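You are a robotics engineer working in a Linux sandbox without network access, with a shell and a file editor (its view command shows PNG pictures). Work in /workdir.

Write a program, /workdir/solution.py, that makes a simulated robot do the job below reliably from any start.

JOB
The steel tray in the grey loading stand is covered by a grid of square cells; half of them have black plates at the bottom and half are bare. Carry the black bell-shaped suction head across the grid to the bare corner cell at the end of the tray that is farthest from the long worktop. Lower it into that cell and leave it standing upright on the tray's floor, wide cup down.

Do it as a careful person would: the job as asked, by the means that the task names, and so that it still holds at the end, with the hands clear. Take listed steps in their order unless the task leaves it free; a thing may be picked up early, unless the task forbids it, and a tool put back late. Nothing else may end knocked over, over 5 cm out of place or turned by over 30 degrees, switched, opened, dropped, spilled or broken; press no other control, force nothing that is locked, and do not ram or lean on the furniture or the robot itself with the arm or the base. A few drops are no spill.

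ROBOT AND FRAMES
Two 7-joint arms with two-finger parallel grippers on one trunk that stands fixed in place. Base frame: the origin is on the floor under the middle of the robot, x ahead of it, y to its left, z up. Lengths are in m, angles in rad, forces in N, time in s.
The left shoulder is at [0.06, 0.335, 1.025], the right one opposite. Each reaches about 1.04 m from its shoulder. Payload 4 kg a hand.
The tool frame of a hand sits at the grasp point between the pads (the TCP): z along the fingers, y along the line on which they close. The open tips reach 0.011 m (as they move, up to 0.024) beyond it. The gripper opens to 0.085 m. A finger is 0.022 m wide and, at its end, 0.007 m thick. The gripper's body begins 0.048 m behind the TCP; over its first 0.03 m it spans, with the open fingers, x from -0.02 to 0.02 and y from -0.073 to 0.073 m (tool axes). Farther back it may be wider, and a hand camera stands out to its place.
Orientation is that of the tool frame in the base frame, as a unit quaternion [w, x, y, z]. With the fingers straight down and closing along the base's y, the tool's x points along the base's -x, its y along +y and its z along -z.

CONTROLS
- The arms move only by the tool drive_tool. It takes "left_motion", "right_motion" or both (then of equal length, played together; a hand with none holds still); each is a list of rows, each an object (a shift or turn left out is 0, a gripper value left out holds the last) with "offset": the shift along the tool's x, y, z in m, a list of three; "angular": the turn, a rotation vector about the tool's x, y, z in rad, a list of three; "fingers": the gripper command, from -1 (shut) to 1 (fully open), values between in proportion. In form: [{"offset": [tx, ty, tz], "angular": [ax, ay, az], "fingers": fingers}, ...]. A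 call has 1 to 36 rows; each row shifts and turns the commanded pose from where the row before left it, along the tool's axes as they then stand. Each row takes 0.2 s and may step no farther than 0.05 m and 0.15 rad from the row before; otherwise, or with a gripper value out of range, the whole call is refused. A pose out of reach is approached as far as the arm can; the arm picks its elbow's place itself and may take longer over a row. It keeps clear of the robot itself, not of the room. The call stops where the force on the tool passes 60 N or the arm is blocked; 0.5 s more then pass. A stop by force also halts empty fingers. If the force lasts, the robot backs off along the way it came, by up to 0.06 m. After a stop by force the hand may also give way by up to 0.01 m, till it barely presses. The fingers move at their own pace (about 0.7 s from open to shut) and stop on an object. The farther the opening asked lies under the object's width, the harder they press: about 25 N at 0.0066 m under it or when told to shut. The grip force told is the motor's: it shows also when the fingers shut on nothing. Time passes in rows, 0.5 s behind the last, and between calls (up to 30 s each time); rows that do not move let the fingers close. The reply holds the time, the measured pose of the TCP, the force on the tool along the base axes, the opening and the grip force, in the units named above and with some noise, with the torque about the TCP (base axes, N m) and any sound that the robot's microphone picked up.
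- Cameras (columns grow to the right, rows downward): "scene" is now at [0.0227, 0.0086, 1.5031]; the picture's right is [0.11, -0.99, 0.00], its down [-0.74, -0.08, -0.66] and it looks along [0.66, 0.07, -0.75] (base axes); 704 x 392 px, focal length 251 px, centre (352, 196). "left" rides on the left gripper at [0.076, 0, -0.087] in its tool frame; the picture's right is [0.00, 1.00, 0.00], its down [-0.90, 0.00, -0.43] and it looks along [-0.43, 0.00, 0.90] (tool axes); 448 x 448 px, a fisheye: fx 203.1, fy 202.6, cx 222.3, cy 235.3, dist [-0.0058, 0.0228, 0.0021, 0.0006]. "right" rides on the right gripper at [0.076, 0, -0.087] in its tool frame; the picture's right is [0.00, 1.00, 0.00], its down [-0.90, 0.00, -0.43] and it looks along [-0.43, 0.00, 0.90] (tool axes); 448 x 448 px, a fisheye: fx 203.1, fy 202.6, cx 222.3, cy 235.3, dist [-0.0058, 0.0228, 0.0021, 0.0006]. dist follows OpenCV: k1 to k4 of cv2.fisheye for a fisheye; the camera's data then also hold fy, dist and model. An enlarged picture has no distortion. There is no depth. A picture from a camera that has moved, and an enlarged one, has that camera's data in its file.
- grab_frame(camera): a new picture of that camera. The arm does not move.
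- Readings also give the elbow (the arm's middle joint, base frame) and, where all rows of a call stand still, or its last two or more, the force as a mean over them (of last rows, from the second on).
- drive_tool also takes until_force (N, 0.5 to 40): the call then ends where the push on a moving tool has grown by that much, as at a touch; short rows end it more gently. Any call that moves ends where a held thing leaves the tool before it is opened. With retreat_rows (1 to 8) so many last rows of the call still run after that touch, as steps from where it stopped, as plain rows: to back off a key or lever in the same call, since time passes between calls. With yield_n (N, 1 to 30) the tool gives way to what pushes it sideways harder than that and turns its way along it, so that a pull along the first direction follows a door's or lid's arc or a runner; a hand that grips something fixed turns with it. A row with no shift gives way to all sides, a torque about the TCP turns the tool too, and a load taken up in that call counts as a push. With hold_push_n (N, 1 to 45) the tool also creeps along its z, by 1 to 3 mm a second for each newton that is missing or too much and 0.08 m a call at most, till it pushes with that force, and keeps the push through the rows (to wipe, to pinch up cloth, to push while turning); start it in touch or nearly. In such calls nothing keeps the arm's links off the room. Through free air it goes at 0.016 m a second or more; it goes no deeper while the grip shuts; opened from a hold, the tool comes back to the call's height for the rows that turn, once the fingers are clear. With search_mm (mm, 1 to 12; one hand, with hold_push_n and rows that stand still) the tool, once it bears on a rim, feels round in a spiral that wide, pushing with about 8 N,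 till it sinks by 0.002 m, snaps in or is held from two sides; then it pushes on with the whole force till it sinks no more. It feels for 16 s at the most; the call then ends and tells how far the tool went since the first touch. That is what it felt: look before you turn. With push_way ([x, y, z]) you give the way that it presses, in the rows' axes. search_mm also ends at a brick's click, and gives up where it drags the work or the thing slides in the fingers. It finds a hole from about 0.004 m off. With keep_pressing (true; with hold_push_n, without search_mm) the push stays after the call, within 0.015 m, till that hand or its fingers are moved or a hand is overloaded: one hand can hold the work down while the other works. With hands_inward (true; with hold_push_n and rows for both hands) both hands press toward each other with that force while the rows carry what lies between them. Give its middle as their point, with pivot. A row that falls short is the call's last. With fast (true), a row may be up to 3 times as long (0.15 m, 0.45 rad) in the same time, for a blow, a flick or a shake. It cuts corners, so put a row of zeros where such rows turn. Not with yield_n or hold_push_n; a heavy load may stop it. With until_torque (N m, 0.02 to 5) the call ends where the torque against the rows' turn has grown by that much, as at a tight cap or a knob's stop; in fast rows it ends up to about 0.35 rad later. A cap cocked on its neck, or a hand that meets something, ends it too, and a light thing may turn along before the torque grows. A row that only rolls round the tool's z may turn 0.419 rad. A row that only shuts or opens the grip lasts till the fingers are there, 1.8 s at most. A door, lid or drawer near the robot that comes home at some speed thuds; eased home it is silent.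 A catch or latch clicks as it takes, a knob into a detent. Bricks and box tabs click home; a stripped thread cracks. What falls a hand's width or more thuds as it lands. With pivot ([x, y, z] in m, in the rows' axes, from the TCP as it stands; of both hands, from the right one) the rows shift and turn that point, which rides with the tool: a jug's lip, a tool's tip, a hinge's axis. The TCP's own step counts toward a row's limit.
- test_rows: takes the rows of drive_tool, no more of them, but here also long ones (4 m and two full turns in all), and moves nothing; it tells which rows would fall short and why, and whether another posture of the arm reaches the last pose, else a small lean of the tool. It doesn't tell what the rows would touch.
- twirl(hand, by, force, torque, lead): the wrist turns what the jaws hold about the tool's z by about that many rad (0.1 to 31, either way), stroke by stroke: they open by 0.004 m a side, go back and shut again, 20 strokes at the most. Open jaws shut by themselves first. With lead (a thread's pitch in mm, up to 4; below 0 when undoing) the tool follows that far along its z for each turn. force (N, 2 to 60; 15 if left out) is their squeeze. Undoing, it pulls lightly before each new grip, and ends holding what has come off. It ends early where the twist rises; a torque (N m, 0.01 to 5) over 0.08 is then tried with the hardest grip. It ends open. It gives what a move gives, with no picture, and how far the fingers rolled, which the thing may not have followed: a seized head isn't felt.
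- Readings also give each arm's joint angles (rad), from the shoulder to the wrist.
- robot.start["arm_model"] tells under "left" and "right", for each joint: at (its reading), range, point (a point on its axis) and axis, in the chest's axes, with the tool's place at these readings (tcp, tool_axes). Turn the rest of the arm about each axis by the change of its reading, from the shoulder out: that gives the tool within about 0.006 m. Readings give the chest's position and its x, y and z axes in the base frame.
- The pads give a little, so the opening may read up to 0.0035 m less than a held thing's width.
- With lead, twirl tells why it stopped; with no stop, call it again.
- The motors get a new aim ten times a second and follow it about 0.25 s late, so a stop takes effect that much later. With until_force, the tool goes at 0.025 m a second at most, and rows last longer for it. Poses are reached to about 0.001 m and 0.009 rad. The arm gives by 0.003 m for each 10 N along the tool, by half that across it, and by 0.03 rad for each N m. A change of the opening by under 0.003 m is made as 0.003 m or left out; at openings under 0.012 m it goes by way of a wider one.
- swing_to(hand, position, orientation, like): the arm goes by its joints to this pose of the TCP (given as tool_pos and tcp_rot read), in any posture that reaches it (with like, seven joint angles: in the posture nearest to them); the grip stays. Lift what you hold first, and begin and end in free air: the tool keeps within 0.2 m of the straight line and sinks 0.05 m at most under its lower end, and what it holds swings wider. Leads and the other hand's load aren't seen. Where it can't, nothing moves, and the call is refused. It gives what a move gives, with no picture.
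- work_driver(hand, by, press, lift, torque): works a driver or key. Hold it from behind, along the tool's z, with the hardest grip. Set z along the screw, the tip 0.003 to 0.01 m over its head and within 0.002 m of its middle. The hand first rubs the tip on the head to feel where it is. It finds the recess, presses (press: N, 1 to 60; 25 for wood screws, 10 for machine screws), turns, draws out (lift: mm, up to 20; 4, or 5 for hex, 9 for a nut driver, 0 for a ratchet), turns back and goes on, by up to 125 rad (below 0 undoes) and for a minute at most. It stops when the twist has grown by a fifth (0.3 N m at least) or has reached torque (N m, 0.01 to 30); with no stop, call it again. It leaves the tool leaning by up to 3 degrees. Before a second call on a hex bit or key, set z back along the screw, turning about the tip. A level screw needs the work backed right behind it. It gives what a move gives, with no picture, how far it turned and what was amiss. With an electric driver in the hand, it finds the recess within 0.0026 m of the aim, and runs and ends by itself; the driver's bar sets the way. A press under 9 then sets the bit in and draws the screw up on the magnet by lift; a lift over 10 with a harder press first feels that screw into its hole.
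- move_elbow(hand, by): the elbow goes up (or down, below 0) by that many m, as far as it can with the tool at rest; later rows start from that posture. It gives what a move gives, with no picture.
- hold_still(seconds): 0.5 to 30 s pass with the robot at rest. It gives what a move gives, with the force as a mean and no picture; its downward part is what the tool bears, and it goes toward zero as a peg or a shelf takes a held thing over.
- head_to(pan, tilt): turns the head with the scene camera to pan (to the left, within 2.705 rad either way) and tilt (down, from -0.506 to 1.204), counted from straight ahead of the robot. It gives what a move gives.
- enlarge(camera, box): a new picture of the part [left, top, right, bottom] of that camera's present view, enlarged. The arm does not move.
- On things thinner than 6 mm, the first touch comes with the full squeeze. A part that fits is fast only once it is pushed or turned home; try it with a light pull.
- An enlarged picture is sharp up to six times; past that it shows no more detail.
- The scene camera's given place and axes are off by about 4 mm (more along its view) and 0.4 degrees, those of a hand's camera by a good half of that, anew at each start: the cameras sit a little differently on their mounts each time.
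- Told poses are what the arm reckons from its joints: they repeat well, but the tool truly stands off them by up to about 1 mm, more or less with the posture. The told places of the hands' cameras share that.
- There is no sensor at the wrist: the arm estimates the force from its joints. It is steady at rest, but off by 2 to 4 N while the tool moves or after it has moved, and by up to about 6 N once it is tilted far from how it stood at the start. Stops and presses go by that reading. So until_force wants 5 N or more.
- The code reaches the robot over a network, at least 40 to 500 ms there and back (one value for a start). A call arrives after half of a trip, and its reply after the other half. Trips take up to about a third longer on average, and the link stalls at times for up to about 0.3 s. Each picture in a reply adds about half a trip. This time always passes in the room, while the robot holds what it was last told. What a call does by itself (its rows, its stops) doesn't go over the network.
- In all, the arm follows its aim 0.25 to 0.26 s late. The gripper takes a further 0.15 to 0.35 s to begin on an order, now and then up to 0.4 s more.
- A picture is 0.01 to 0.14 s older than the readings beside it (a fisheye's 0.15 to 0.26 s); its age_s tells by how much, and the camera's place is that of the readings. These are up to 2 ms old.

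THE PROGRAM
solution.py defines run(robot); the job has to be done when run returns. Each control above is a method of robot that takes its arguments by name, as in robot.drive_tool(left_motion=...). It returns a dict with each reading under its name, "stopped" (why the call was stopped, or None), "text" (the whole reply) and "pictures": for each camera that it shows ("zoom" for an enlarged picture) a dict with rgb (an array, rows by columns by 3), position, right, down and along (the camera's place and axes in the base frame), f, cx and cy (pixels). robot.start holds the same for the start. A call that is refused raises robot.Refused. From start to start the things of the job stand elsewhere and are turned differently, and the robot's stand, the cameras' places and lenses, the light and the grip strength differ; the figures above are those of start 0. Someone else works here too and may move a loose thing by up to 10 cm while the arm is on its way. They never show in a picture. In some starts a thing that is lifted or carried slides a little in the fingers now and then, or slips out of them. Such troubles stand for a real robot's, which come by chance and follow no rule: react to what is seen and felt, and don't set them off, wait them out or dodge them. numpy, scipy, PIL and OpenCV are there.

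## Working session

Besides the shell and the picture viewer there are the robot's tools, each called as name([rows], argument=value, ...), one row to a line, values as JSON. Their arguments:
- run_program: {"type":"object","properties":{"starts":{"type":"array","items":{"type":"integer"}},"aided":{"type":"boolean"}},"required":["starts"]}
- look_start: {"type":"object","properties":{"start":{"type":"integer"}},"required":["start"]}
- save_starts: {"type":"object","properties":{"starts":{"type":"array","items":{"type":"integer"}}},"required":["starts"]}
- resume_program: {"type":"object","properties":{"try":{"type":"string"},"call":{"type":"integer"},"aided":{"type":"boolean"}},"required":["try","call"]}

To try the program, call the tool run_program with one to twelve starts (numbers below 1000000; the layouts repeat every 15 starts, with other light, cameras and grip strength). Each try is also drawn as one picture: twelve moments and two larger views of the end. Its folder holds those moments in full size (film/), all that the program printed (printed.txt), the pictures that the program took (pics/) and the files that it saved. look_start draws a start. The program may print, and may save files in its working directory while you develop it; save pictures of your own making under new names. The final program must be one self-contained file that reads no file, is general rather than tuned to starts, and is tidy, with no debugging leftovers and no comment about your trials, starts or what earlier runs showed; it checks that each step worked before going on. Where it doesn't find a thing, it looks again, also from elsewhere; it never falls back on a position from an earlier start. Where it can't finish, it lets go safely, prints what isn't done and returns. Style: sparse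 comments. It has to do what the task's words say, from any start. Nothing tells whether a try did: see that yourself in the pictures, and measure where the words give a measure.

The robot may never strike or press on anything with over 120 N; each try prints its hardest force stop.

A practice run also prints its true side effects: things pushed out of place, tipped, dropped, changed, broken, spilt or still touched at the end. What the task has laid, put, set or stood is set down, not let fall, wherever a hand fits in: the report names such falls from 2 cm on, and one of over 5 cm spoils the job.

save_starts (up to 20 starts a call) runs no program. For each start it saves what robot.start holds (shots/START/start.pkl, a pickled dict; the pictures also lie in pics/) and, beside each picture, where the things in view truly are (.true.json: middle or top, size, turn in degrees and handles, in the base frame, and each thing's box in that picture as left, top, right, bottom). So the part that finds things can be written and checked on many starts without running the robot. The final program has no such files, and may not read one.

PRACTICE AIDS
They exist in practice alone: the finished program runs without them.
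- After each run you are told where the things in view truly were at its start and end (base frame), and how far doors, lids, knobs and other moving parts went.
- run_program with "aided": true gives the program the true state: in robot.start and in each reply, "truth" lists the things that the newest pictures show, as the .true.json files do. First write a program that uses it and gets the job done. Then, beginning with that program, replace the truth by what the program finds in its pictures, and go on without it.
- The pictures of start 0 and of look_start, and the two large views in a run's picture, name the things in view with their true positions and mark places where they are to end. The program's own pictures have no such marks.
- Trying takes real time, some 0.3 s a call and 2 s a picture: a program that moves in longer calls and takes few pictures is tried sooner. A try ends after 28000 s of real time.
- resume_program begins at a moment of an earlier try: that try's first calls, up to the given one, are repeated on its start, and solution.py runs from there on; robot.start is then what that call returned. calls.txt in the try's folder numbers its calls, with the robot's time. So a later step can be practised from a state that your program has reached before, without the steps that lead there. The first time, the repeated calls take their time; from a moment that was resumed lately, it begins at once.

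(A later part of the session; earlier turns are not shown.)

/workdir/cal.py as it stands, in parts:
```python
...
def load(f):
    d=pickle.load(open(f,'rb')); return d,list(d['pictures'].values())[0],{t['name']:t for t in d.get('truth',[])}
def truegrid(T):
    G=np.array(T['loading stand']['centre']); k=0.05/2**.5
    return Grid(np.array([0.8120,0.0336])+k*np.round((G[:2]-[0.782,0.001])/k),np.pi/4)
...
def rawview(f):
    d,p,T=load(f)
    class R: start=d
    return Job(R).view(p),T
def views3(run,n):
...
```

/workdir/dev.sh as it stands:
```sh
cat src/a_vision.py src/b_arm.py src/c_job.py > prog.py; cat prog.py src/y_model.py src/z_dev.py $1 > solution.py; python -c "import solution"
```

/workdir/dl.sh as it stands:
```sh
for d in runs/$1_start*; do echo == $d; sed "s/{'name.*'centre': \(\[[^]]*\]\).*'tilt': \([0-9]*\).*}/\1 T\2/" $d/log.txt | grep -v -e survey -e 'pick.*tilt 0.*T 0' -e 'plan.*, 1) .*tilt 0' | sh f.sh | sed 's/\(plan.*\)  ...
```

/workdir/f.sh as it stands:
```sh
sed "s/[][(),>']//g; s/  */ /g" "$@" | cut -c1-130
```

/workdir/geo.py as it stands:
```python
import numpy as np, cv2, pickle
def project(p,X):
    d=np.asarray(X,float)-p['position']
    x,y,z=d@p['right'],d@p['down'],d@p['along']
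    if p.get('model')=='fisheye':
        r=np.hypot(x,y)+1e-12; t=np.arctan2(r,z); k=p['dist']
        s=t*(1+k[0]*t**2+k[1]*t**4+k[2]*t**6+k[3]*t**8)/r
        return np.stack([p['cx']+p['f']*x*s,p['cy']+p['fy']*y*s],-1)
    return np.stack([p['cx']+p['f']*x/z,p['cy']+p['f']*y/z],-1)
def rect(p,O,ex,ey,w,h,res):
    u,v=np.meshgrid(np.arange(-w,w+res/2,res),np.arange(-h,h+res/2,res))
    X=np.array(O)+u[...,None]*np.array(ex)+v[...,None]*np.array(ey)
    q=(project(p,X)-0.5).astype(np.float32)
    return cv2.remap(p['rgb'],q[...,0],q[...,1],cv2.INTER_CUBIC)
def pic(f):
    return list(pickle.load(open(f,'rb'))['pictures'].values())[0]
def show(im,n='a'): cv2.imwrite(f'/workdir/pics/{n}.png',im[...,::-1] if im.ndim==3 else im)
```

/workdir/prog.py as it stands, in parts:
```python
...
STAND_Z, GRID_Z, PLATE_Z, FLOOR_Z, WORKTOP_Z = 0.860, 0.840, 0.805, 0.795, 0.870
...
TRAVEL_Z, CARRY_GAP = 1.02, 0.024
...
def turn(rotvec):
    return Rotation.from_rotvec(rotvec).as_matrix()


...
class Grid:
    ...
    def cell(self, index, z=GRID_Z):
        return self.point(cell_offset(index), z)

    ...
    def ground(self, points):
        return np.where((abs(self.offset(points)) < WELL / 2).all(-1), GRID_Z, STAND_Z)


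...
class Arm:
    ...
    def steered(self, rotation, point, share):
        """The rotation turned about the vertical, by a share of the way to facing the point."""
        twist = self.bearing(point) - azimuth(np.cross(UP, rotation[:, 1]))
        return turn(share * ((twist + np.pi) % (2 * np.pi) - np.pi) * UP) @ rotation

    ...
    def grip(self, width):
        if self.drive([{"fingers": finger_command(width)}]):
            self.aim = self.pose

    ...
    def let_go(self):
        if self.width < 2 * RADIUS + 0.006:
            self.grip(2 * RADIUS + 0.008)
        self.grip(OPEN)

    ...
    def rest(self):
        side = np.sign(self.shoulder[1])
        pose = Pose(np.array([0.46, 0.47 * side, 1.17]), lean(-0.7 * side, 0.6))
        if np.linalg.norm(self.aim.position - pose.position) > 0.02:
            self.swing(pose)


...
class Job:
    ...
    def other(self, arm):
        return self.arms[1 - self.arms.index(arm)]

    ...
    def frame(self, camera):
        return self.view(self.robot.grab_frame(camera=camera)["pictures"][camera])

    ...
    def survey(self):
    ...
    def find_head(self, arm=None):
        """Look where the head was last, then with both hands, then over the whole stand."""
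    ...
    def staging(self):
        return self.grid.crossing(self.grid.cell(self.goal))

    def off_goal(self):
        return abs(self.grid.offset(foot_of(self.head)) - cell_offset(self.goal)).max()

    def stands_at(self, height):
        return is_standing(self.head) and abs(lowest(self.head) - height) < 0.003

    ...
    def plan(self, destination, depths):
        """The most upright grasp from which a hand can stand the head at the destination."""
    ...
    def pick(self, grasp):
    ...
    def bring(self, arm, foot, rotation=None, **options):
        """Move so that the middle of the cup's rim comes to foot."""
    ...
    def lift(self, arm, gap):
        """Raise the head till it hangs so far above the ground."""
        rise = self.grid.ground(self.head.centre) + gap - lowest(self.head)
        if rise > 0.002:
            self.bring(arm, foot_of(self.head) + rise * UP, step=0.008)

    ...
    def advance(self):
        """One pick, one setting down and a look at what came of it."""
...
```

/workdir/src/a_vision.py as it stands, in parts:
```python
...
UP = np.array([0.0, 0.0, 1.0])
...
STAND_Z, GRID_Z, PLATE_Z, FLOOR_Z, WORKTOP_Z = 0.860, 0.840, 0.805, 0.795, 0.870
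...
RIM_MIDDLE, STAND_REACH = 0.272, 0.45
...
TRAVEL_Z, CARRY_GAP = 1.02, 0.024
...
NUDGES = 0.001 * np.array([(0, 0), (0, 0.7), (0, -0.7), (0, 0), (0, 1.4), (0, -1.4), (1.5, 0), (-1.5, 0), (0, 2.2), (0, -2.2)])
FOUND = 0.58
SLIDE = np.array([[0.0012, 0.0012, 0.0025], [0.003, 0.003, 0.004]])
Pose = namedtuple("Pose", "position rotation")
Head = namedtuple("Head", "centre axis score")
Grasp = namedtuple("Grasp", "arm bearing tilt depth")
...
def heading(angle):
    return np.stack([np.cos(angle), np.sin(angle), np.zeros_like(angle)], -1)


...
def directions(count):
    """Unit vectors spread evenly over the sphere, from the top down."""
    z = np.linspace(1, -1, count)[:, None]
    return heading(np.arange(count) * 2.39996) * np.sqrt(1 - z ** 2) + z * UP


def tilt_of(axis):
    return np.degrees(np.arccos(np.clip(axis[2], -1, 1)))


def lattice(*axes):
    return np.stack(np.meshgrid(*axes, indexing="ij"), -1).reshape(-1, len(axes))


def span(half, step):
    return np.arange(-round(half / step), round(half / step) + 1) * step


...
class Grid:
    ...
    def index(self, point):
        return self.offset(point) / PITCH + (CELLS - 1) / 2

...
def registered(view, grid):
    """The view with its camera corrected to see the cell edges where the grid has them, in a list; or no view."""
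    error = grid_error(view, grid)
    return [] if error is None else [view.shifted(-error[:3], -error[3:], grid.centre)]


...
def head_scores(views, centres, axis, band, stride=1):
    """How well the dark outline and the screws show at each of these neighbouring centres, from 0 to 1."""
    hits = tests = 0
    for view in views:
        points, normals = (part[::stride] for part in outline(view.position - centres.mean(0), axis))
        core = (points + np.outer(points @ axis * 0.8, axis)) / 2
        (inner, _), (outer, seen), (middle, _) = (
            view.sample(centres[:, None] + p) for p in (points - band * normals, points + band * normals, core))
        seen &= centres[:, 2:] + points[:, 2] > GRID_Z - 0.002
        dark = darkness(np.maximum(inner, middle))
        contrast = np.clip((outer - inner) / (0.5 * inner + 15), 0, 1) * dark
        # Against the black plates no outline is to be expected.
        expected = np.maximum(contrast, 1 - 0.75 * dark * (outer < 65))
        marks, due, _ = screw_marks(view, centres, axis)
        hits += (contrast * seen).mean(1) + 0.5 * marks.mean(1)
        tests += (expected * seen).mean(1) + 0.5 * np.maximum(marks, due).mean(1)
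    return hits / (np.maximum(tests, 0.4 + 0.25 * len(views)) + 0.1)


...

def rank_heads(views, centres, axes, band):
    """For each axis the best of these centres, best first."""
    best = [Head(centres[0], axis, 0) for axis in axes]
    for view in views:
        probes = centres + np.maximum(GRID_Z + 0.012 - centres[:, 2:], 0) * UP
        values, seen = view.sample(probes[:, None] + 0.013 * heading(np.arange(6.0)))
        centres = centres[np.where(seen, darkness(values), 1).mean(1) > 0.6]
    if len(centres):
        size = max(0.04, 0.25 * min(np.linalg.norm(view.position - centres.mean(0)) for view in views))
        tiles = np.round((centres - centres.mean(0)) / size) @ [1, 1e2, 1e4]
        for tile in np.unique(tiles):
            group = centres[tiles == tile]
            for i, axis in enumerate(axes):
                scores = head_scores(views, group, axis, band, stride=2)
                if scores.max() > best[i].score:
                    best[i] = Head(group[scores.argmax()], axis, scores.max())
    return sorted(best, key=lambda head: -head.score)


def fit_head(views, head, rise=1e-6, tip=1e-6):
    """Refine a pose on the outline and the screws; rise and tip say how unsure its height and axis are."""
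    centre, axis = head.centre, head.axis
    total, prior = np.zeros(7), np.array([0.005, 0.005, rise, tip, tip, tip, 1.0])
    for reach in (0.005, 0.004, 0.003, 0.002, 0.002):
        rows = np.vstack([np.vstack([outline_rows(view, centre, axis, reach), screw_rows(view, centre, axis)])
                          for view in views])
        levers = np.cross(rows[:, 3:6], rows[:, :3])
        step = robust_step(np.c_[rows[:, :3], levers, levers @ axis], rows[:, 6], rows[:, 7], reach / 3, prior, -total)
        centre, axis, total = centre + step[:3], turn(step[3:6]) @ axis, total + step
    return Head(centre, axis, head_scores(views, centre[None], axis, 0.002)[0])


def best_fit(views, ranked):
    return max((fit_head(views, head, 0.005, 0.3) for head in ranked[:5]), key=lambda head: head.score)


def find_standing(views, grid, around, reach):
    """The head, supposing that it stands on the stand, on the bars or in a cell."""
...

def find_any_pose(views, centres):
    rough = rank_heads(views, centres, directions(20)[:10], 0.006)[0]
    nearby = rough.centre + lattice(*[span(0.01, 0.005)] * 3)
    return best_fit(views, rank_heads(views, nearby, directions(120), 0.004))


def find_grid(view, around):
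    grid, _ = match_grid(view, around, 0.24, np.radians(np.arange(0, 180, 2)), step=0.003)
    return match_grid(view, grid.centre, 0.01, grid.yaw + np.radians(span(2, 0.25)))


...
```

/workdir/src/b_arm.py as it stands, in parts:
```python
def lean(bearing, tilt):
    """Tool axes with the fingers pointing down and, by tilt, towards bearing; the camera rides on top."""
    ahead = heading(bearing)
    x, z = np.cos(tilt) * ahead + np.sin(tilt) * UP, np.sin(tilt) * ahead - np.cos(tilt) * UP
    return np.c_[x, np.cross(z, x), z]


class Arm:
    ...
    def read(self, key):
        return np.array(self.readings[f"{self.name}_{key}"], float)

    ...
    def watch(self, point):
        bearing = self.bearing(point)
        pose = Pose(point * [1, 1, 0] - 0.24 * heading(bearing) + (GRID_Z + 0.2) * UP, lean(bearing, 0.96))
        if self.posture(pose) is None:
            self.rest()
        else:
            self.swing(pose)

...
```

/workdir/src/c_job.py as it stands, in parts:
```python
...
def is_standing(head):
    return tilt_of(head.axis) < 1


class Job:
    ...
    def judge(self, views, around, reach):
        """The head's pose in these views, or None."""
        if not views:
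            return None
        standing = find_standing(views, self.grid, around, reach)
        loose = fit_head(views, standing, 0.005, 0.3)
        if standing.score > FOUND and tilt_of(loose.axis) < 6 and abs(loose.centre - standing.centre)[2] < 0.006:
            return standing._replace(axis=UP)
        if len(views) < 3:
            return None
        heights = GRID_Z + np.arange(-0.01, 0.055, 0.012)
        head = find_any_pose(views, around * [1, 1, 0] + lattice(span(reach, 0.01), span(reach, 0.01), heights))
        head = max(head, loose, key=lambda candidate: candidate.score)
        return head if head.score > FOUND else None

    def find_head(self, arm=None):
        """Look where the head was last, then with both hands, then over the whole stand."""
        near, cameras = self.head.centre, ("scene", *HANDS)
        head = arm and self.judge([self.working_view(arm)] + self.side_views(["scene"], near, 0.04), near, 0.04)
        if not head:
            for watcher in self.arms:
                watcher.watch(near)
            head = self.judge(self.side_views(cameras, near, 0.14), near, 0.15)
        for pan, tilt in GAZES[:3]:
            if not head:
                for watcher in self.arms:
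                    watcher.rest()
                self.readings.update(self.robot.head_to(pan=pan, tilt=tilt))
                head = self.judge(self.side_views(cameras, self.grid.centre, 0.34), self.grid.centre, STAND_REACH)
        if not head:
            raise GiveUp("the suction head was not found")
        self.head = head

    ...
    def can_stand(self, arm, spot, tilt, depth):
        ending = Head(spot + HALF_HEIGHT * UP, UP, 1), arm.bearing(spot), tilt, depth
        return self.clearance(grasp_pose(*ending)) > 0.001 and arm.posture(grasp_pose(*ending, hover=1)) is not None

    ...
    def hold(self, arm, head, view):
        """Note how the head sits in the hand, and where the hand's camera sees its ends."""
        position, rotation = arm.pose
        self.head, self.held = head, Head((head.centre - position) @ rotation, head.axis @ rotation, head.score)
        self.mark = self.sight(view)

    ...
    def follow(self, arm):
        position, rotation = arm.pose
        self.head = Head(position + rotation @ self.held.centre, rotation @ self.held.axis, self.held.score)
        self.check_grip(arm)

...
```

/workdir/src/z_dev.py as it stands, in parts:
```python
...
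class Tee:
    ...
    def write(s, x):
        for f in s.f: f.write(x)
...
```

View /workdir/pics/a.png

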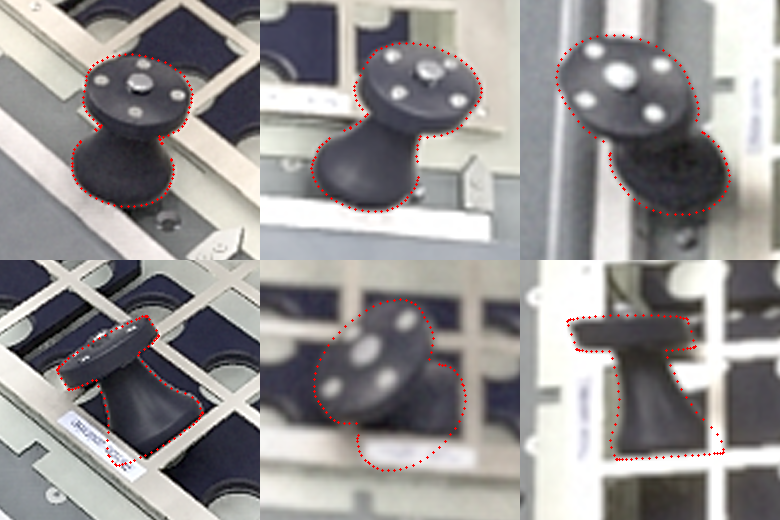

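```bash
cd /workdir && python - <<'E'
def edit(p,pairs):
    s=open(p).read()
    for a,b in pairs:
        assert a in s,a
        s=s.replace(a,b)
    open(p,'w').write(s)
open('ed.py','w').write('''def edit(p,*pairs):
    p='/workdir/src/'+p; s=open(p).read()
    for x in pairs:
        if len(x)==3: a=s[s.index(x[0]):s.index(x[1],s.index(x[0]))]; b=x[2]
        else: a,b=x
        assert s.count(a)==1,(a,s.count(a))
        s=s.replace(a,b)
    open(p,'w').write(s)
''')
from ed import edit
edit('a_vision.py',("def find_any_pose","def find_grid",'''def find_any_pose(views, around, reach):
    def centres(middle, half, step):
        heights = GRID_Z + np.arange(-0.014, 0.055, step)
        return middle * [1, 1, 0] + lattice(span(half, step), span(half, step), heights)

    def closer(head):
        axes = directions(200)
        spots = head.centre + lattice(*[span(0.006, 0.003)] * 3)
        return rank_heads(views, spots, axes[axes @ head.axis > 0.9], 0.003)[0]

    rough = rank_heads(views, centres(around, reach, 0.01), directions(20)[:10], 0.006)[0]
    ranked = rank_heads(views, centres(rough.centre, 0.048, 0.006), directions(60), 0.005)
    return best_fit(views, [closer(head) for head in ranked[:5]])


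'''),("FOUND = 0.58","FOUND, SURE = 0.58, 0.72"))
edit('b_arm.py',("0.24 * heading(bearing) + (GRID_Z + 0.2) * UP, lean(bearing, 0.96))","0.22 * heading(bearing) + TRAVEL_Z * UP, lean(bearing, 0.5))"))
edit('c_job.py',("        loose = fit_head(views, standing","    def find_head",'''        head = fit_head(views, standing, 0.005, 0.3)
        if head.score < SURE or not is_standing(head):
            if len(views) < 3:
                return None
            head = max(head, find_any_pose(views, around, reach), key=lambda candidate: candidate.score)
        if is_standing(head) and np.linalg.norm(head.centre - standing.centre) < 0.006:
            head = standing._replace(axis=UP, score=head.score)
        return head if head.score > FOUND else None

'''),("tilt_of(head.axis) < 1\n","tilt_of(head.axis) < 5\n"))
E
sh dev.sh e7.py; grep ' feel ' runs/017_start14/full.txt | awk '/^#(69|7|8|9|10)[0-9]* /' | sh f.sh | head -9; cat > t.py <<'E'
from cal import *
import time
for run,n in (('runs/017_start18',69),('runs/017_start14',53),('runs/017_start14',168),('runs/014_start15',68)):
    vs,g,c,a,t=views3(run,n); t0=time.process_time()
    h=find_any_pose(vs,c+[0.034,0.013,0],0.15); print((h.centre-c)*1e3,tilt_of(h.axis),t,h.score,time.process_time()-t0)
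E
python t.py
```

```text
#70 feel r 0. 0. 43.4 2.8 0.9 True
#75 feel r 4.7 -5.8 -1. 2.3 0.7 True
#77 feel r 0. 0. 45.5 2.5 0.7 True
#82 feel r 7.8 -1.4 -0.8 2.2 0.3 True
#84 feel r 0. 0. 43.6 2.3 0.5 True
#91 feel r 5.9 -0.2 -1. 1.6 1.7 3.3 1. True
#106 feel r 0. 0. 44.3 1.4 1.5 1.7 1.4 1.7 1.2 0.8 1. 1.2 1. 1. 1.1 0.9 1.1 1.3 False
[ -5.87   2.87 -48.45] 175.7520741435366 17 0.7225798164989613 4.925236103
[ 7.22 -9.12 -5.3 ] 110.55139726046713 44 0.6135903597903262 4.673011247
[-0.39 -2.21  0.02] 11.133040112817683 12 0.8062013464484349 6.623711837000002
[-1.15 -0.16  1.12] 158.66273921016253 22 0.8723001019300263 7.557576524999998
```

```bash
cd /workdir && python - <<'E'
from ed import edit
edit('a_vision.py',
('Head = namedtuple("Head", "centre axis score")','Head = namedtuple("Head", "centre axis score evidence", defaults=(0, -np.inf))'),
('''    """How well the dark outline and the screws show at each of these neighbouring centres, from 0 to 1."""''',
 '''    """For each of these neighbouring centres: the share of outline and screws that shows, and hits less misses."""'''),
("0.25 * len(views)) + 0.1)\n","0.25 * len(views)) + 0.1), hits - 0.5 * (tests - hits)\n"),
("Head(centres[0], axis, 0)","Head(centres[0], axis)"),
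("                scores = head_scores(views, group","\n\n\ndef fit_head",'''                scores, evidence = head_scores(views, group, axis, band, stride=2)
                k = evidence.argmax()
                best[i] = likeliest([best[i], Head(group[k], axis, scores[k], evidence[k])])
    return sorted(best, key=lambda head: -head.evidence)'''),
("def rank_heads(",'''def likeliest(heads):
    return max(heads, key=lambda head: head.evidence)


def rank_heads('''),
("    return Head(centre, axis, head_scores(views, centre[None], axis, 0.002)[0])","    return Head(centre, axis, *np.ravel(head_scores(views, centre[None], axis, 0.002)))"),
("max((fit_head(views, head, 0.005, 0.3) for head in ranked[:5]), key=lambda head: head.score)","likeliest(fit_head(views, head, 0.005, 0.3) for head in ranked[:5])"))
edit('c_job.py',("max(head, find_any_pose(views, around, reach), key=lambda candidate: candidate.score)","likeliest([head, find_any_pose(views, around, reach)])"),
("UP, UP, 1)","UP, UP)"),("head.axis @ rotation, head.score)","head.axis @ rotation)"),("rotation @ self.held.axis, self.held.score)","rotation @ self.held.axis)"))
E
sh dev.sh e7.py; sed -i 's/h.score,time/h.score,h.evidence,time/' t.py; python t.py
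cat > t2.py <<'E'
from cal import *
import re,os
# survey pictures of all earlier runs
for run in sorted(glob.glob('runs/01[3467]_start*')):
    if not os.path.exists(run+'/p005.pkl'): continue
    v,T=rawview(run+'/p005.pkl'); T={**load(run+'/p004.pkl')[2],**T}; g=truegrid(T); vs=registered(v,g); h=find_standing(vs,g,g.centre,STAND_REACH)
    print(run[5:],'%.0fmm s%.2f;'%(np.linalg.norm(h.centre-T['suction head']['centre'])*1e3,h.score),end=' ')
E
python t2.py
```

```text
[ 0.12 -0.63 -0.69] 16.65398576734566 17 0.8109763937094642 2.9497848889720997 4.704749569
[-0.59 -0.42 -0.3 ] 47.050879068864056 44 0.7133000263537295 1.2289401553571224 4.614457244
[-0.39 -2.21  0.02] 11.133040112817683 12 0.8062013464484349 2.520459235793912 7.1798060459999995
[-1.85  0.57  1.13] 22.03194911589763 22 0.9224641810776254 2.745115205645561 7.738580186
013_start0 1mm s0.77; 013_start19 1mm s0.89; 013_start3 1mm s0.91; 013_start6 1mm s0.82; 013_start7 1mm s0.80; 013_start8 2mm s0.87; 014_start0 1mm s0.80; 014_start12 3mm s0.81; 014_start13 2mm s0.86; 014_start15 0mm s0.76; 014_start16 3mm s0.81; 014_start18 2mm s0.88; 014_start6 1mm s0.82; 014_start7 2mm s0.82; 016_start0 2mm s0.78; 016_start12 3mm s0.80; 016_start15 0mm s0.76; 016_start16 3mm s0.81; 016_start5 0mm s0.68; 017_start13 2mm s0.86; 017_start14 1mm s0.91; 017_start18 2mm s0.88; 017_start8 2mm s0.87; 
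```

```bash
cd /workdir && cat > e7.py <<'E'

def _run(robot):
    job = Job(robot); rng = np.random.default_rng(SEED + int(robot.start['pictures']['scene']['rgb'].sum()) % 1000)
    job.head = job.survey()
    try:
        for kind in KINDS:
            grasp = job.plan(job.grid.cell(job.staging()), [1]); arm = grasp.arm
            job.other(arm).rest(); job.pick(grasp); job.lift(arm, 0.045); gap = CARRY_GAP; tip = 0
            if kind == 'a': idx = np.array([0.5 + rng.choice([-1, 1]) * rng.uniform(0.15, 0.35), rng.choice([1.0, 2.0, 3.0]) + rng.uniform(-0.2, 0.2)])
            if kind == 'b': idx = np.array([0.5, rng.uniform(1, 3.5)]); tip = rng.uniform(0.3, 0.6)
            if kind == 'r': idx = np.array([2.5, 5.7]); tip = rng.uniform(0.75, 0.85)
            if kind == 'c': idx = rng.uniform(0.03, 0.2) + rng.uniform(-0.03, 0.03, 2); gap = 0.004
            p = job.grid.cell(idx); p[2] = job.grid.ground(p)
            job.bring(arm, p + 0.045 * UP, arm.steered(arm.aim.rotation, p, 1) @ turn([0, tip, 0])); job.bring(arm, p + gap * UP)
            arm.grip(0.064); arm.let_go(); robot.hold_still(seconds=1); job.frame(arm.name); print('DROP', kind, robot.T, job.grid.index(np.array(robot.T['centre'])))
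            job.find_head(arm)
            for _ in range(5):
                if job.stands_at(GRID_Z) or job.stands_at(STAND_Z): print('RECOVERED'); break
                if job.stands_at(FLOOR_Z) and job.off_goal() < 0.006: print('HOME'); return
                job.advance()
            else: print('STUCK'); return
    except (GiveUp, Mishap) as e: print('Not done', e)
SEED, KINDS = 1, 'abaccc'
E
sh dev.sh e7.py
```

```text
(no output)
```

run_program(starts=[13,18,8,14], aided=true)

```text
start 13: the program ran to its end; ended at 221 s after 138 calls; force stops 0; side effects: none; picture: runs/018_start13/film.png
truly, at the start (base frame, m): suction head middle [0.585, 0.202, 0.89], turned 70.0 degrees; first outer open grid cell top [0.764, -0.153, 0.795], turned 135.0 degrees; loading stand middle [0.782, 0.001, 0.43], turned 135.0 degrees; vent button middle [0.585, 0.202, 0.922], slid to -0.0 (shut 0.0, open 0.003); disc deburrer plug middle [0.321, 0.467, 0.912], turned 135.0 degrees; disc deburrer cord middle [0.357, 0.524, 0.896]
truly, at the end (base frame, m): suction head middle [0.764, -0.156, 0.825], turned 29.0 degrees; first outer open grid cell top [0.764, -0.153, 0.795], turned 135.0 degrees; loading stand middle [0.782, 0.001, 0.43], turned 135.0 degrees; vent button middle [0.764, -0.156, 0.857], slid to -0.0 (shut 0.0, open 0.003); black nest plate middle [0.697, 0.009, 0.8], turned 135.0 degrees; steel cell grid middle [0.812, 0.033, 0.817], turned 135.0 degrees; steel parts tray middle [0.814, 0.034, 0.812], turned 135.0 degrees; sliding carrier plate middle [0.832, 0.045, 0.826], slid to 0.0 (shut 0.0, open 0.24); disc deburrer plug middle [0.321, 0.467, 0.912], turned 135.0 degrees; disc deburrer cord middle [0.357, 0.524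, 0.896]; black nest plate middle [0.837, 0.149, 0.8], turned 135.0 degrees; machined bush middle [0.49, 0.642, 0.902], turned 135.0 degrees; abrasive disc middle [0.245, 0.599, 0.961], turned to 0.0 degrees (shut 0.0, open 360.0); red-ringed short bush middle [0.444, 0.688, 0.902], turned 135.0 degrees; finished part carrier middle [0.467, 0.665, 0.876], turned 135.0 degrees; machined bush middle [0.537, 0.689, 0.902], turned 135.0 degrees
truly, parts that move: vent button slides from 0 (shut) to 3 (open) mm: -0 at the start, -0 to -0 on the way, -0 at the end; abrasive disc turns from 0 (shut) to 360 (open) degrees: 0 at the start, 0 to 0 on the way, 0 at the end; sliding carrier plate slides from 0 (shut) to 240 (open) mm: 0 at the start, 0 to 0 on the way, 0 at the end

start 18: the program ran to its end; ended at 335 s after 283 calls; force stops 0; side effects: none; picture: runs/018_start18/film.png
truly, at the start (base frame, m): suction head middle [0.518, 0.16, 0.89], turned -33.0 degrees; first outer open grid cell top [0.693, -0.153, 0.795], turned 135.0 degrees; loading stand middle [0.711, 0.001, 0.43], turned 135.0 degrees; vent button middle [0.518, 0.16, 0.922], slid to -0.0 (shut 0.0, open 0.003); disc deburrer plug middle [0.25, 0.467, 0.912], turned 135.0 degrees; black nest plate middle [0.626, 0.009, 0.8], turned 135.0 degrees; disc deburrer cord middle [0.286, 0.524, 0.896]
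truly, at the end (base frame, m): suction head middle [0.694, -0.152, 0.825], turned -85.0 degrees; first outer open grid cell top [0.693, -0.153, 0.795], turned 135.0 degrees; loading stand middle [0.711, 0.001, 0.43], turned 135.0 degrees; vent button middle [0.694, -0.152, 0.857], slid to -0.0 (shut 0.0, open 0.003); steel cell grid middle [0.742, 0.033, 0.817], turned 135.0 degrees; black nest plate middle [0.626, 0.009, 0.8], turned 135.0 degrees; steel parts tray middle [0.743, 0.034, 0.812], turned 135.0 degrees; sliding carrier plate middle [0.761, 0.045, 0.826], slid to 0.0 (shut 0.0, open 0.24); machined bush middle [0.419, 0.642, 0.902], turned 135.0 degrees; disc deburrer plug middle [0.25, 0.467, 0.912], turned 135.0 degrees; disc deburrer cord middle [0.286, 0.524, 0.896]; black nest plate middle [0.766, 0.148, 0.8], turned 135.0 degrees; square cover plate middle [0.615, 0.553, 0.871], turned 131.0 degrees; machined bush middle [0.467, 0.689, 0.902], turned 135.0 degrees; finished part carrier middle [0.396, 0.665, 0.876], turned 135.0 degrees; red-ringed short bush middle [0.373, 0.688, 0.902], turned 135.0 degrees
truly, parts that move: vent button slides from 0 (shut) to 3 (open) mm: -0 at the start, -0 to 3 on the way, -0 at the end; abrasive disc turns from 0 (shut) to 360 (open) degrees: 0 at the start, 0 to 0 on the way, 0 at the end; sliding carrier plate slides from 0 (shut) to 240 (open) mm: 0 at the start, 0 to 0 on the way, 0 at the end

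start 8: the program ran to its end; ended at 192 s after 175 calls; force stops 0; side effects: none; picture: runs/018_start8/film.png
truly, at the start (base frame, m): suction head middle [0.424, 0.047, 0.89], turned -138.0 degrees; first outer open grid cell top [0.728, -0.188, 0.795], turned 135.0 degrees; loading stand middle [0.746, -0.034, 0.43], turned 135.0 degrees; vent button middle [0.424, 0.047, 0.922], slid to -0.0 (shut 0.0, open 0.003); black nest plate middle [0.662, -0.026, 0.8], turned 135.0 degrees; disc deburrer plug middle [0.286, 0.431, 0.912], turned 135.0 degrees; steel cell grid middle [0.777, -0.003, 0.817], turned 135.0 degrees; disc deburrer cord middle [0.321, 0.489, 0.896]; sliding carrier plate middle [0.796, 0.01, 0.826], slid to 0.0 (shut 0.0, open 0.24); steel parts tray middle [0.778, -0.001, 0.812], turned 135.0 degrees
truly, at the end (base frame, m): suction head middle [0.729, -0.187, 0.825], turned -140.0 degrees; first outer open grid cell top [0.728, -0.188, 0.795], turned 135.0 degrees; loading stand middle [0.746, -0.034, 0.43], turned 135.0 degrees; vent button middle [0.729, -0.187, 0.857], slid to -0.0 (shut 0.0, open 0.003); steel cell grid middle [0.777, -0.003, 0.817], turned 135.0 degrees; black nest plate middle [0.662, -0.026, 0.8], turned 135.0 degrees; steel parts tray middle [0.778, -0.001, 0.812], turned 135.0 degrees; sliding carrier plate middle [0.796, 0.01, 0.826], slid to 0.0 (shut 0.0, open 0.24); machined bush middle [0.454, 0.606, 0.902], turned 135.0 degrees; disc deburrer plug middle [0.286, 0.431, 0.912], turned 135.0 degrees; disc deburrer cord middle [0.321, 0.489, 0.896]; machined bush middle [0.502, 0.654, 0.902], turned 135.0 degrees; black nest plate middle [0.801, 0.113, 0.8], turned 135.0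 degrees; red-ringed short bush middle [0.408, 0.652, 0.902], turned 135.0 degrees; finished part carrier middle [0.431, 0.629, 0.876], turned 135.0 degrees; abrasive disc middle [0.21, 0.564, 0.961], turned to 0.0 degrees (shut 0.0, open 360.0)
truly, parts that move: vent button slides from 0 (shut) to 3 (open) mm: -0 at the start, -0 to 3 on the way, -0 at the end; sliding carrier plate slides from 0 (shut) to 240 (open) mm: 0 at the start, 0 to 0 on the way, 0 at the end; abrasive disc turns from 0 (shut) to 360 (open) degrees: 0 at the start, 0 to 0 on the way, 0 at the end

start 14: the program ran to its end; ended at 205 s after 147 calls; force stops 0; side effects: none; picture: runs/018_start14/film.png
truly, at the start (base frame, m): suction head middle [0.466, 0.117, 0.89], turned -32.0 degrees; first outer open grid cell top [0.693, -0.153, 0.795], turned 135.0 degrees; loading stand middle [0.711, 0.001, 0.43], turned 135.0 degrees; disc deburrer plug middle [0.25, 0.467, 0.912], turned 135.0 degrees
truly, at the end (base frame, m): suction head middle [0.692, -0.16, 0.825], turned -71.0 degrees; first outer open grid cell top [0.693, -0.153, 0.795], turned 135.0 degrees; loading stand middle [0.711, 0.001, 0.43], turned 135.0 degrees; black nest plate middle [0.627, 0.009, 0.8], turned 135.0 degrees; vent button middle [0.692, -0.16, 0.858], slid to -0.0 (shut 0.0, open 0.003); steel cell grid middle [0.742, 0.033, 0.817], turned 135.0 degrees; steel parts tray middle [0.743, 0.034, 0.812], turned 135.0 degrees; sliding carrier plate middle [0.761, 0.045, 0.826], slid to 0.0 (shut 0.0, open 0.24); black nest plate middle [0.766, 0.149, 0.8], turned 135.0 degrees
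truly, parts that move: abrasive disc turns from 0 (shut) to 360 (open) degrees: 0 at the start, 0 to 0 on the way, 0 at the end; vent button slides from 0 (shut) to 3 (open) mm: -0 at the start, -0 to -0 on the way, -0 at the end; sliding carrier plate slides from 0 (shut) to 240 (open) mm: 0 at the start, 0 to 0 on the way, 0 at the end
```

```bash
cd /workdir && sh dl.sh 018 2>&1 | cut -c1-220 | head -150
```

```text
== runs/018_start13
GRID 0.813 0.033 0.817 0
DROP a 0.774 -0.051 0.841 T45 1.2 1. 
#38 t68 find_head idx 1.2 1. z0.840 tilt 49 s0.84 | err -2. 0.2 -1.2 T 45
#38 t68 plan right 37 67 0
#54 t100 pick idx 1.2 1. z0.841 tilt 47 s0.92 | err -1.6 0.1 0.1 T 46
GRID 0.812 0.033 0.817 0
#72 t123 has_slid True idx 1.2 1. z0.884 tilt 46 s0.91 | err -2.4 0.2 -0.9 T 45
#72 t123 leave_cell idx 1.2 1. z0.884 tilt 46 s0.91 | err -2.4 0.2 -0.9 T 45
#76 t128 has_slid True idx 1.2 1. z0.897 tilt 46 s0.91 | err -2.1 0. 0. T 45
#90 t146 find_head idx 1.5 1.5 z0.870 tilt 0 s0.91 | err -0.1 1.8 -0. T 0
RECOVERED
DROP b 0.683 -0.034 0.87 T0 0.4 2.1
#106 t170 find_head idx 0.4 2.2 z0.870 tilt 0 s0.88 | err -0.2 1.9 0. T 0
RECOVERED
DROP a 0.654 0.022 0.87 T0 0.7 3. 
#122 t193 find_head idx 0.7 3.1 z0.870 tilt 0 s0.89 | err -1.8 1.2 0. T 0
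RECOVERED
DROP c 0.764 -0.156 0.825 T0 -0. -0.1
#138 t218 find_head idx -0. -0. z0.825 tilt 0 s0.93 | err -1.6 1.3 0. T 0
HOME
== runs/018_start14
GRID 0.742 0.033 0.817 0
#18 t37 pick idx 0.4 5.4 z0.904 tilt 0 s0.90 | err -1.9 1.7 1.3 T 1
DROP a 0.685 -0.077 0.87 T0 0.7 0.9
#28 t48 find_head idx 0.7 0.9 z0.870 tilt 0 s0.95 | err -0.3 2.7 0. T 0
RECOVERED
#34 t58 pick idx 0.7 0.9 z0.870 tilt 0 s0.90 | err 0.2 3.7 -0. T 2
DROP b 0.61 -0.016 0.87 T0 0.5 2.3
#44 t68 find_head idx 0.6 2.4 z0.870 tilt 0 s0.82 | err 0.2 2.8 0. T 0
RECOVERED
DROP a 0.599 -0.063 0.848 T48 -0.1 1.9
#70 t102 find_head idx -0. 2. z0.848 tilt 48 s0.73 | err -1.2 4.1 -0.2 T 48
#70 t102 plan right 42 12 0.6
#86 t132 pick idx -0.1 2. z0.848 tilt 46 s0.91 | err -0.7 3. 0.5 T 48
#102 t148 has_slid True idx -0.1 2. z0.883 tilt 47 s0.88 | err -0.7 2.4 -0.1 T 47
#102 t148 leave_cell idx -0.1 2. z0.883 tilt 47 s0.88 | err -0.7 2.4 -0.1 T 47
#106 t152 has_slid True idx -0.1 2. z0.897 tilt 47 s0.87 | err -0.6 3.4 -0.4 T 47
#121 t168 find_head idx 0.5 2.5 z0.870 tilt 0 s0.85 | err -1.5 2.7 0. T 0
RECOVERED
DROP c 0.692 -0.155 0.865 T24 -0.1 -0.1
#147 t202 find_head idx -0.1 -0.1 z0.825 tilt 0 s0.77 | err 0.4 3.6 0. T 1
HOME
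== runs/018_start18
GRID 0.742 0.033 0.817 0
#30 t47 vent idx 1.6 5.5 z0.890 tilt 0 s0.93 | err -0.1 -0. -0. T 0
DROP a 0.699 -0.061 0.825 T0 1. 0.9
#50 t68 find_head idx 1.1 0.9 z0.825 tilt 0 s0.92 | err 0.2 0.5 0. T 0
#50 t68 plan right 23 12 0
#76 t92 has_slid True idx 1. 1. z0.875 tilt 0 s0.92 | err -0.3 -0.5 0.1 T 0
#76 t92 leave_cell idx 1. 1. z0.875 tilt 0 s0.92 | err -0.3 -0.5 0.1 T 0
#80 t96 has_slid True idx 1. 1. z0.885 tilt 1 s0.93 | err -0.9 0.4 0.4 T 0
#93 t107 find_head idx 1.5 0.5 z0.870 tilt 0 s0.94 | err 0.2 0.1 0. T 0
RECOVERED
DROP b 0.574 -0.005 0.87 T0 0.3 2.9
#109 t125 find_head idx 0.3 2.9 z0.870 tilt 0 s0.85 | err -1.9 -0.9 -0. T 0
RECOVERED
DROP a 0.647 -0.088 0.87 T0 0.2 1.2
#125 t143 find_head idx 0.2 1.2 z0.870 tilt 0 s0.94 | err 0.3 0.5 0. T 0
RECOVERED
DROP c 0.696 -0.156 0.862 T18 -0. -0.1
#151 t173 find_head idx -0. -0.2 z0.844 tilt 44 s0.65 | err 0.5 0.5 -0. T 42
#151 t173 plan right -45 47 0.6
#167 t199 pick idx -0. -0.2 z0.844 tilt 42 s0.87 | err -0.5 0.5 0.4 T 42
#184 t215 has_slid True idx -0.1 -0.3 z0.881 tilt 25 s0.91 | err 1.9 -7.3 -3.3 T 42
#184 t215 leave_cell idx -0.1 -0.3 z0.881 tilt 25 s0.91 | err 1.9 -7.3 -3.3 T 42
#188 t218 has_slid True idx -0.1 -0.3 z0.893 tilt 25 s0.92 | err 1.5 -7.5 -3.6 T 42
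#200 t229 find_head idx 0.6 0.8 z0.870 tilt 0 s0.93 | err -1. 0.6 0. T 0
RECOVERED
DROP c 0.695 -0.155 0.866 T17 -0. -0.1
#233 t272 find_head idx -0.1 0. z0.825 tilt 0 s0.71 | err 1. -0.3 0. T 0
#233 t272 plan right 16 12 0
#262 t314 vent idx -0.1 0. z0.825 tilt 0 s0.91 | err 0.1 -0.5 -0. T 0
#277 t330 seat idx -0. 0. z0.833 tilt 0 s0.00 | err -1.4 -0.7 7.9 T 0
#283 t334 find_head idx 0. -0. z0.825 tilt 0 s0.88 | err 0.3 -0. 0. T 0
HOME
== runs/018_start8
GRID 0.777 -0.003 0.817 0
DROP a 0.674 -0.145 0.825 T0 -0.1 1.1
#28 t46 find_head idx -0.1 1.1 z0.825 tilt 0 s0.93 | err -0.3 -1.1 0. T 0
#28 t46 plan right 17 12 0
#49 t69 vent idx -0.1 1.1 z0.825 tilt 0 s0.90 | err 0.2 -0.7 0. T 0
#73 t88 has_slid True idx 0. 1. z0.874 tilt 0 s0.91 | err 0.9 -1.6 0.5 T 0
#73 t88 leave_cell idx 0. 1. z0.874 tilt 0 s0.91 | err 0.9 -1.6 0.5 T 0
#77 t91 has_slid True idx 0. 1. z0.885 tilt 0 s0.91 | err 0.5 -0.5 -0.1 T 0
#90 t100 find_head idx 0.5 0.5 z0.870 tilt 0 s0.95 | err 0.8 -1.8 0. T 0
RECOVERED
DROP b 0.664 -0.089 0.87 T0 0.4 1.8
#106 t116 find_head idx 0.4 1.8 z0.870 tilt 0 s0.90 | err -0.2 -1.5 0. T 0
RECOVERED
DROP a 0.636 -0.019 0.87 T0 0.8 2.9
#122 t131 find_head idx 0.8 2.8 z0.870 tilt 0 s0.89 | err 0.5 -1. 0. T 0
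RECOVERED
DROP c 0.728 -0.181 0.869 T17 0.1 0.1
#148 t160 find_head idx -0.1 -0.1 z0.825 tilt 0 s0.81 | err 1. -0.8 -0. T 0
#148 t160 plan right 11 12 0
#169 t188 seat idx -0. -0. z0.833 tilt 0 s0.00 | err 0.6 -1.9 8.5 T 0
#175 t192 find_head idx 0. 0. z0.825 tilt 0 s0.93 | err 1. -0.9 0. T 0
HOME
```

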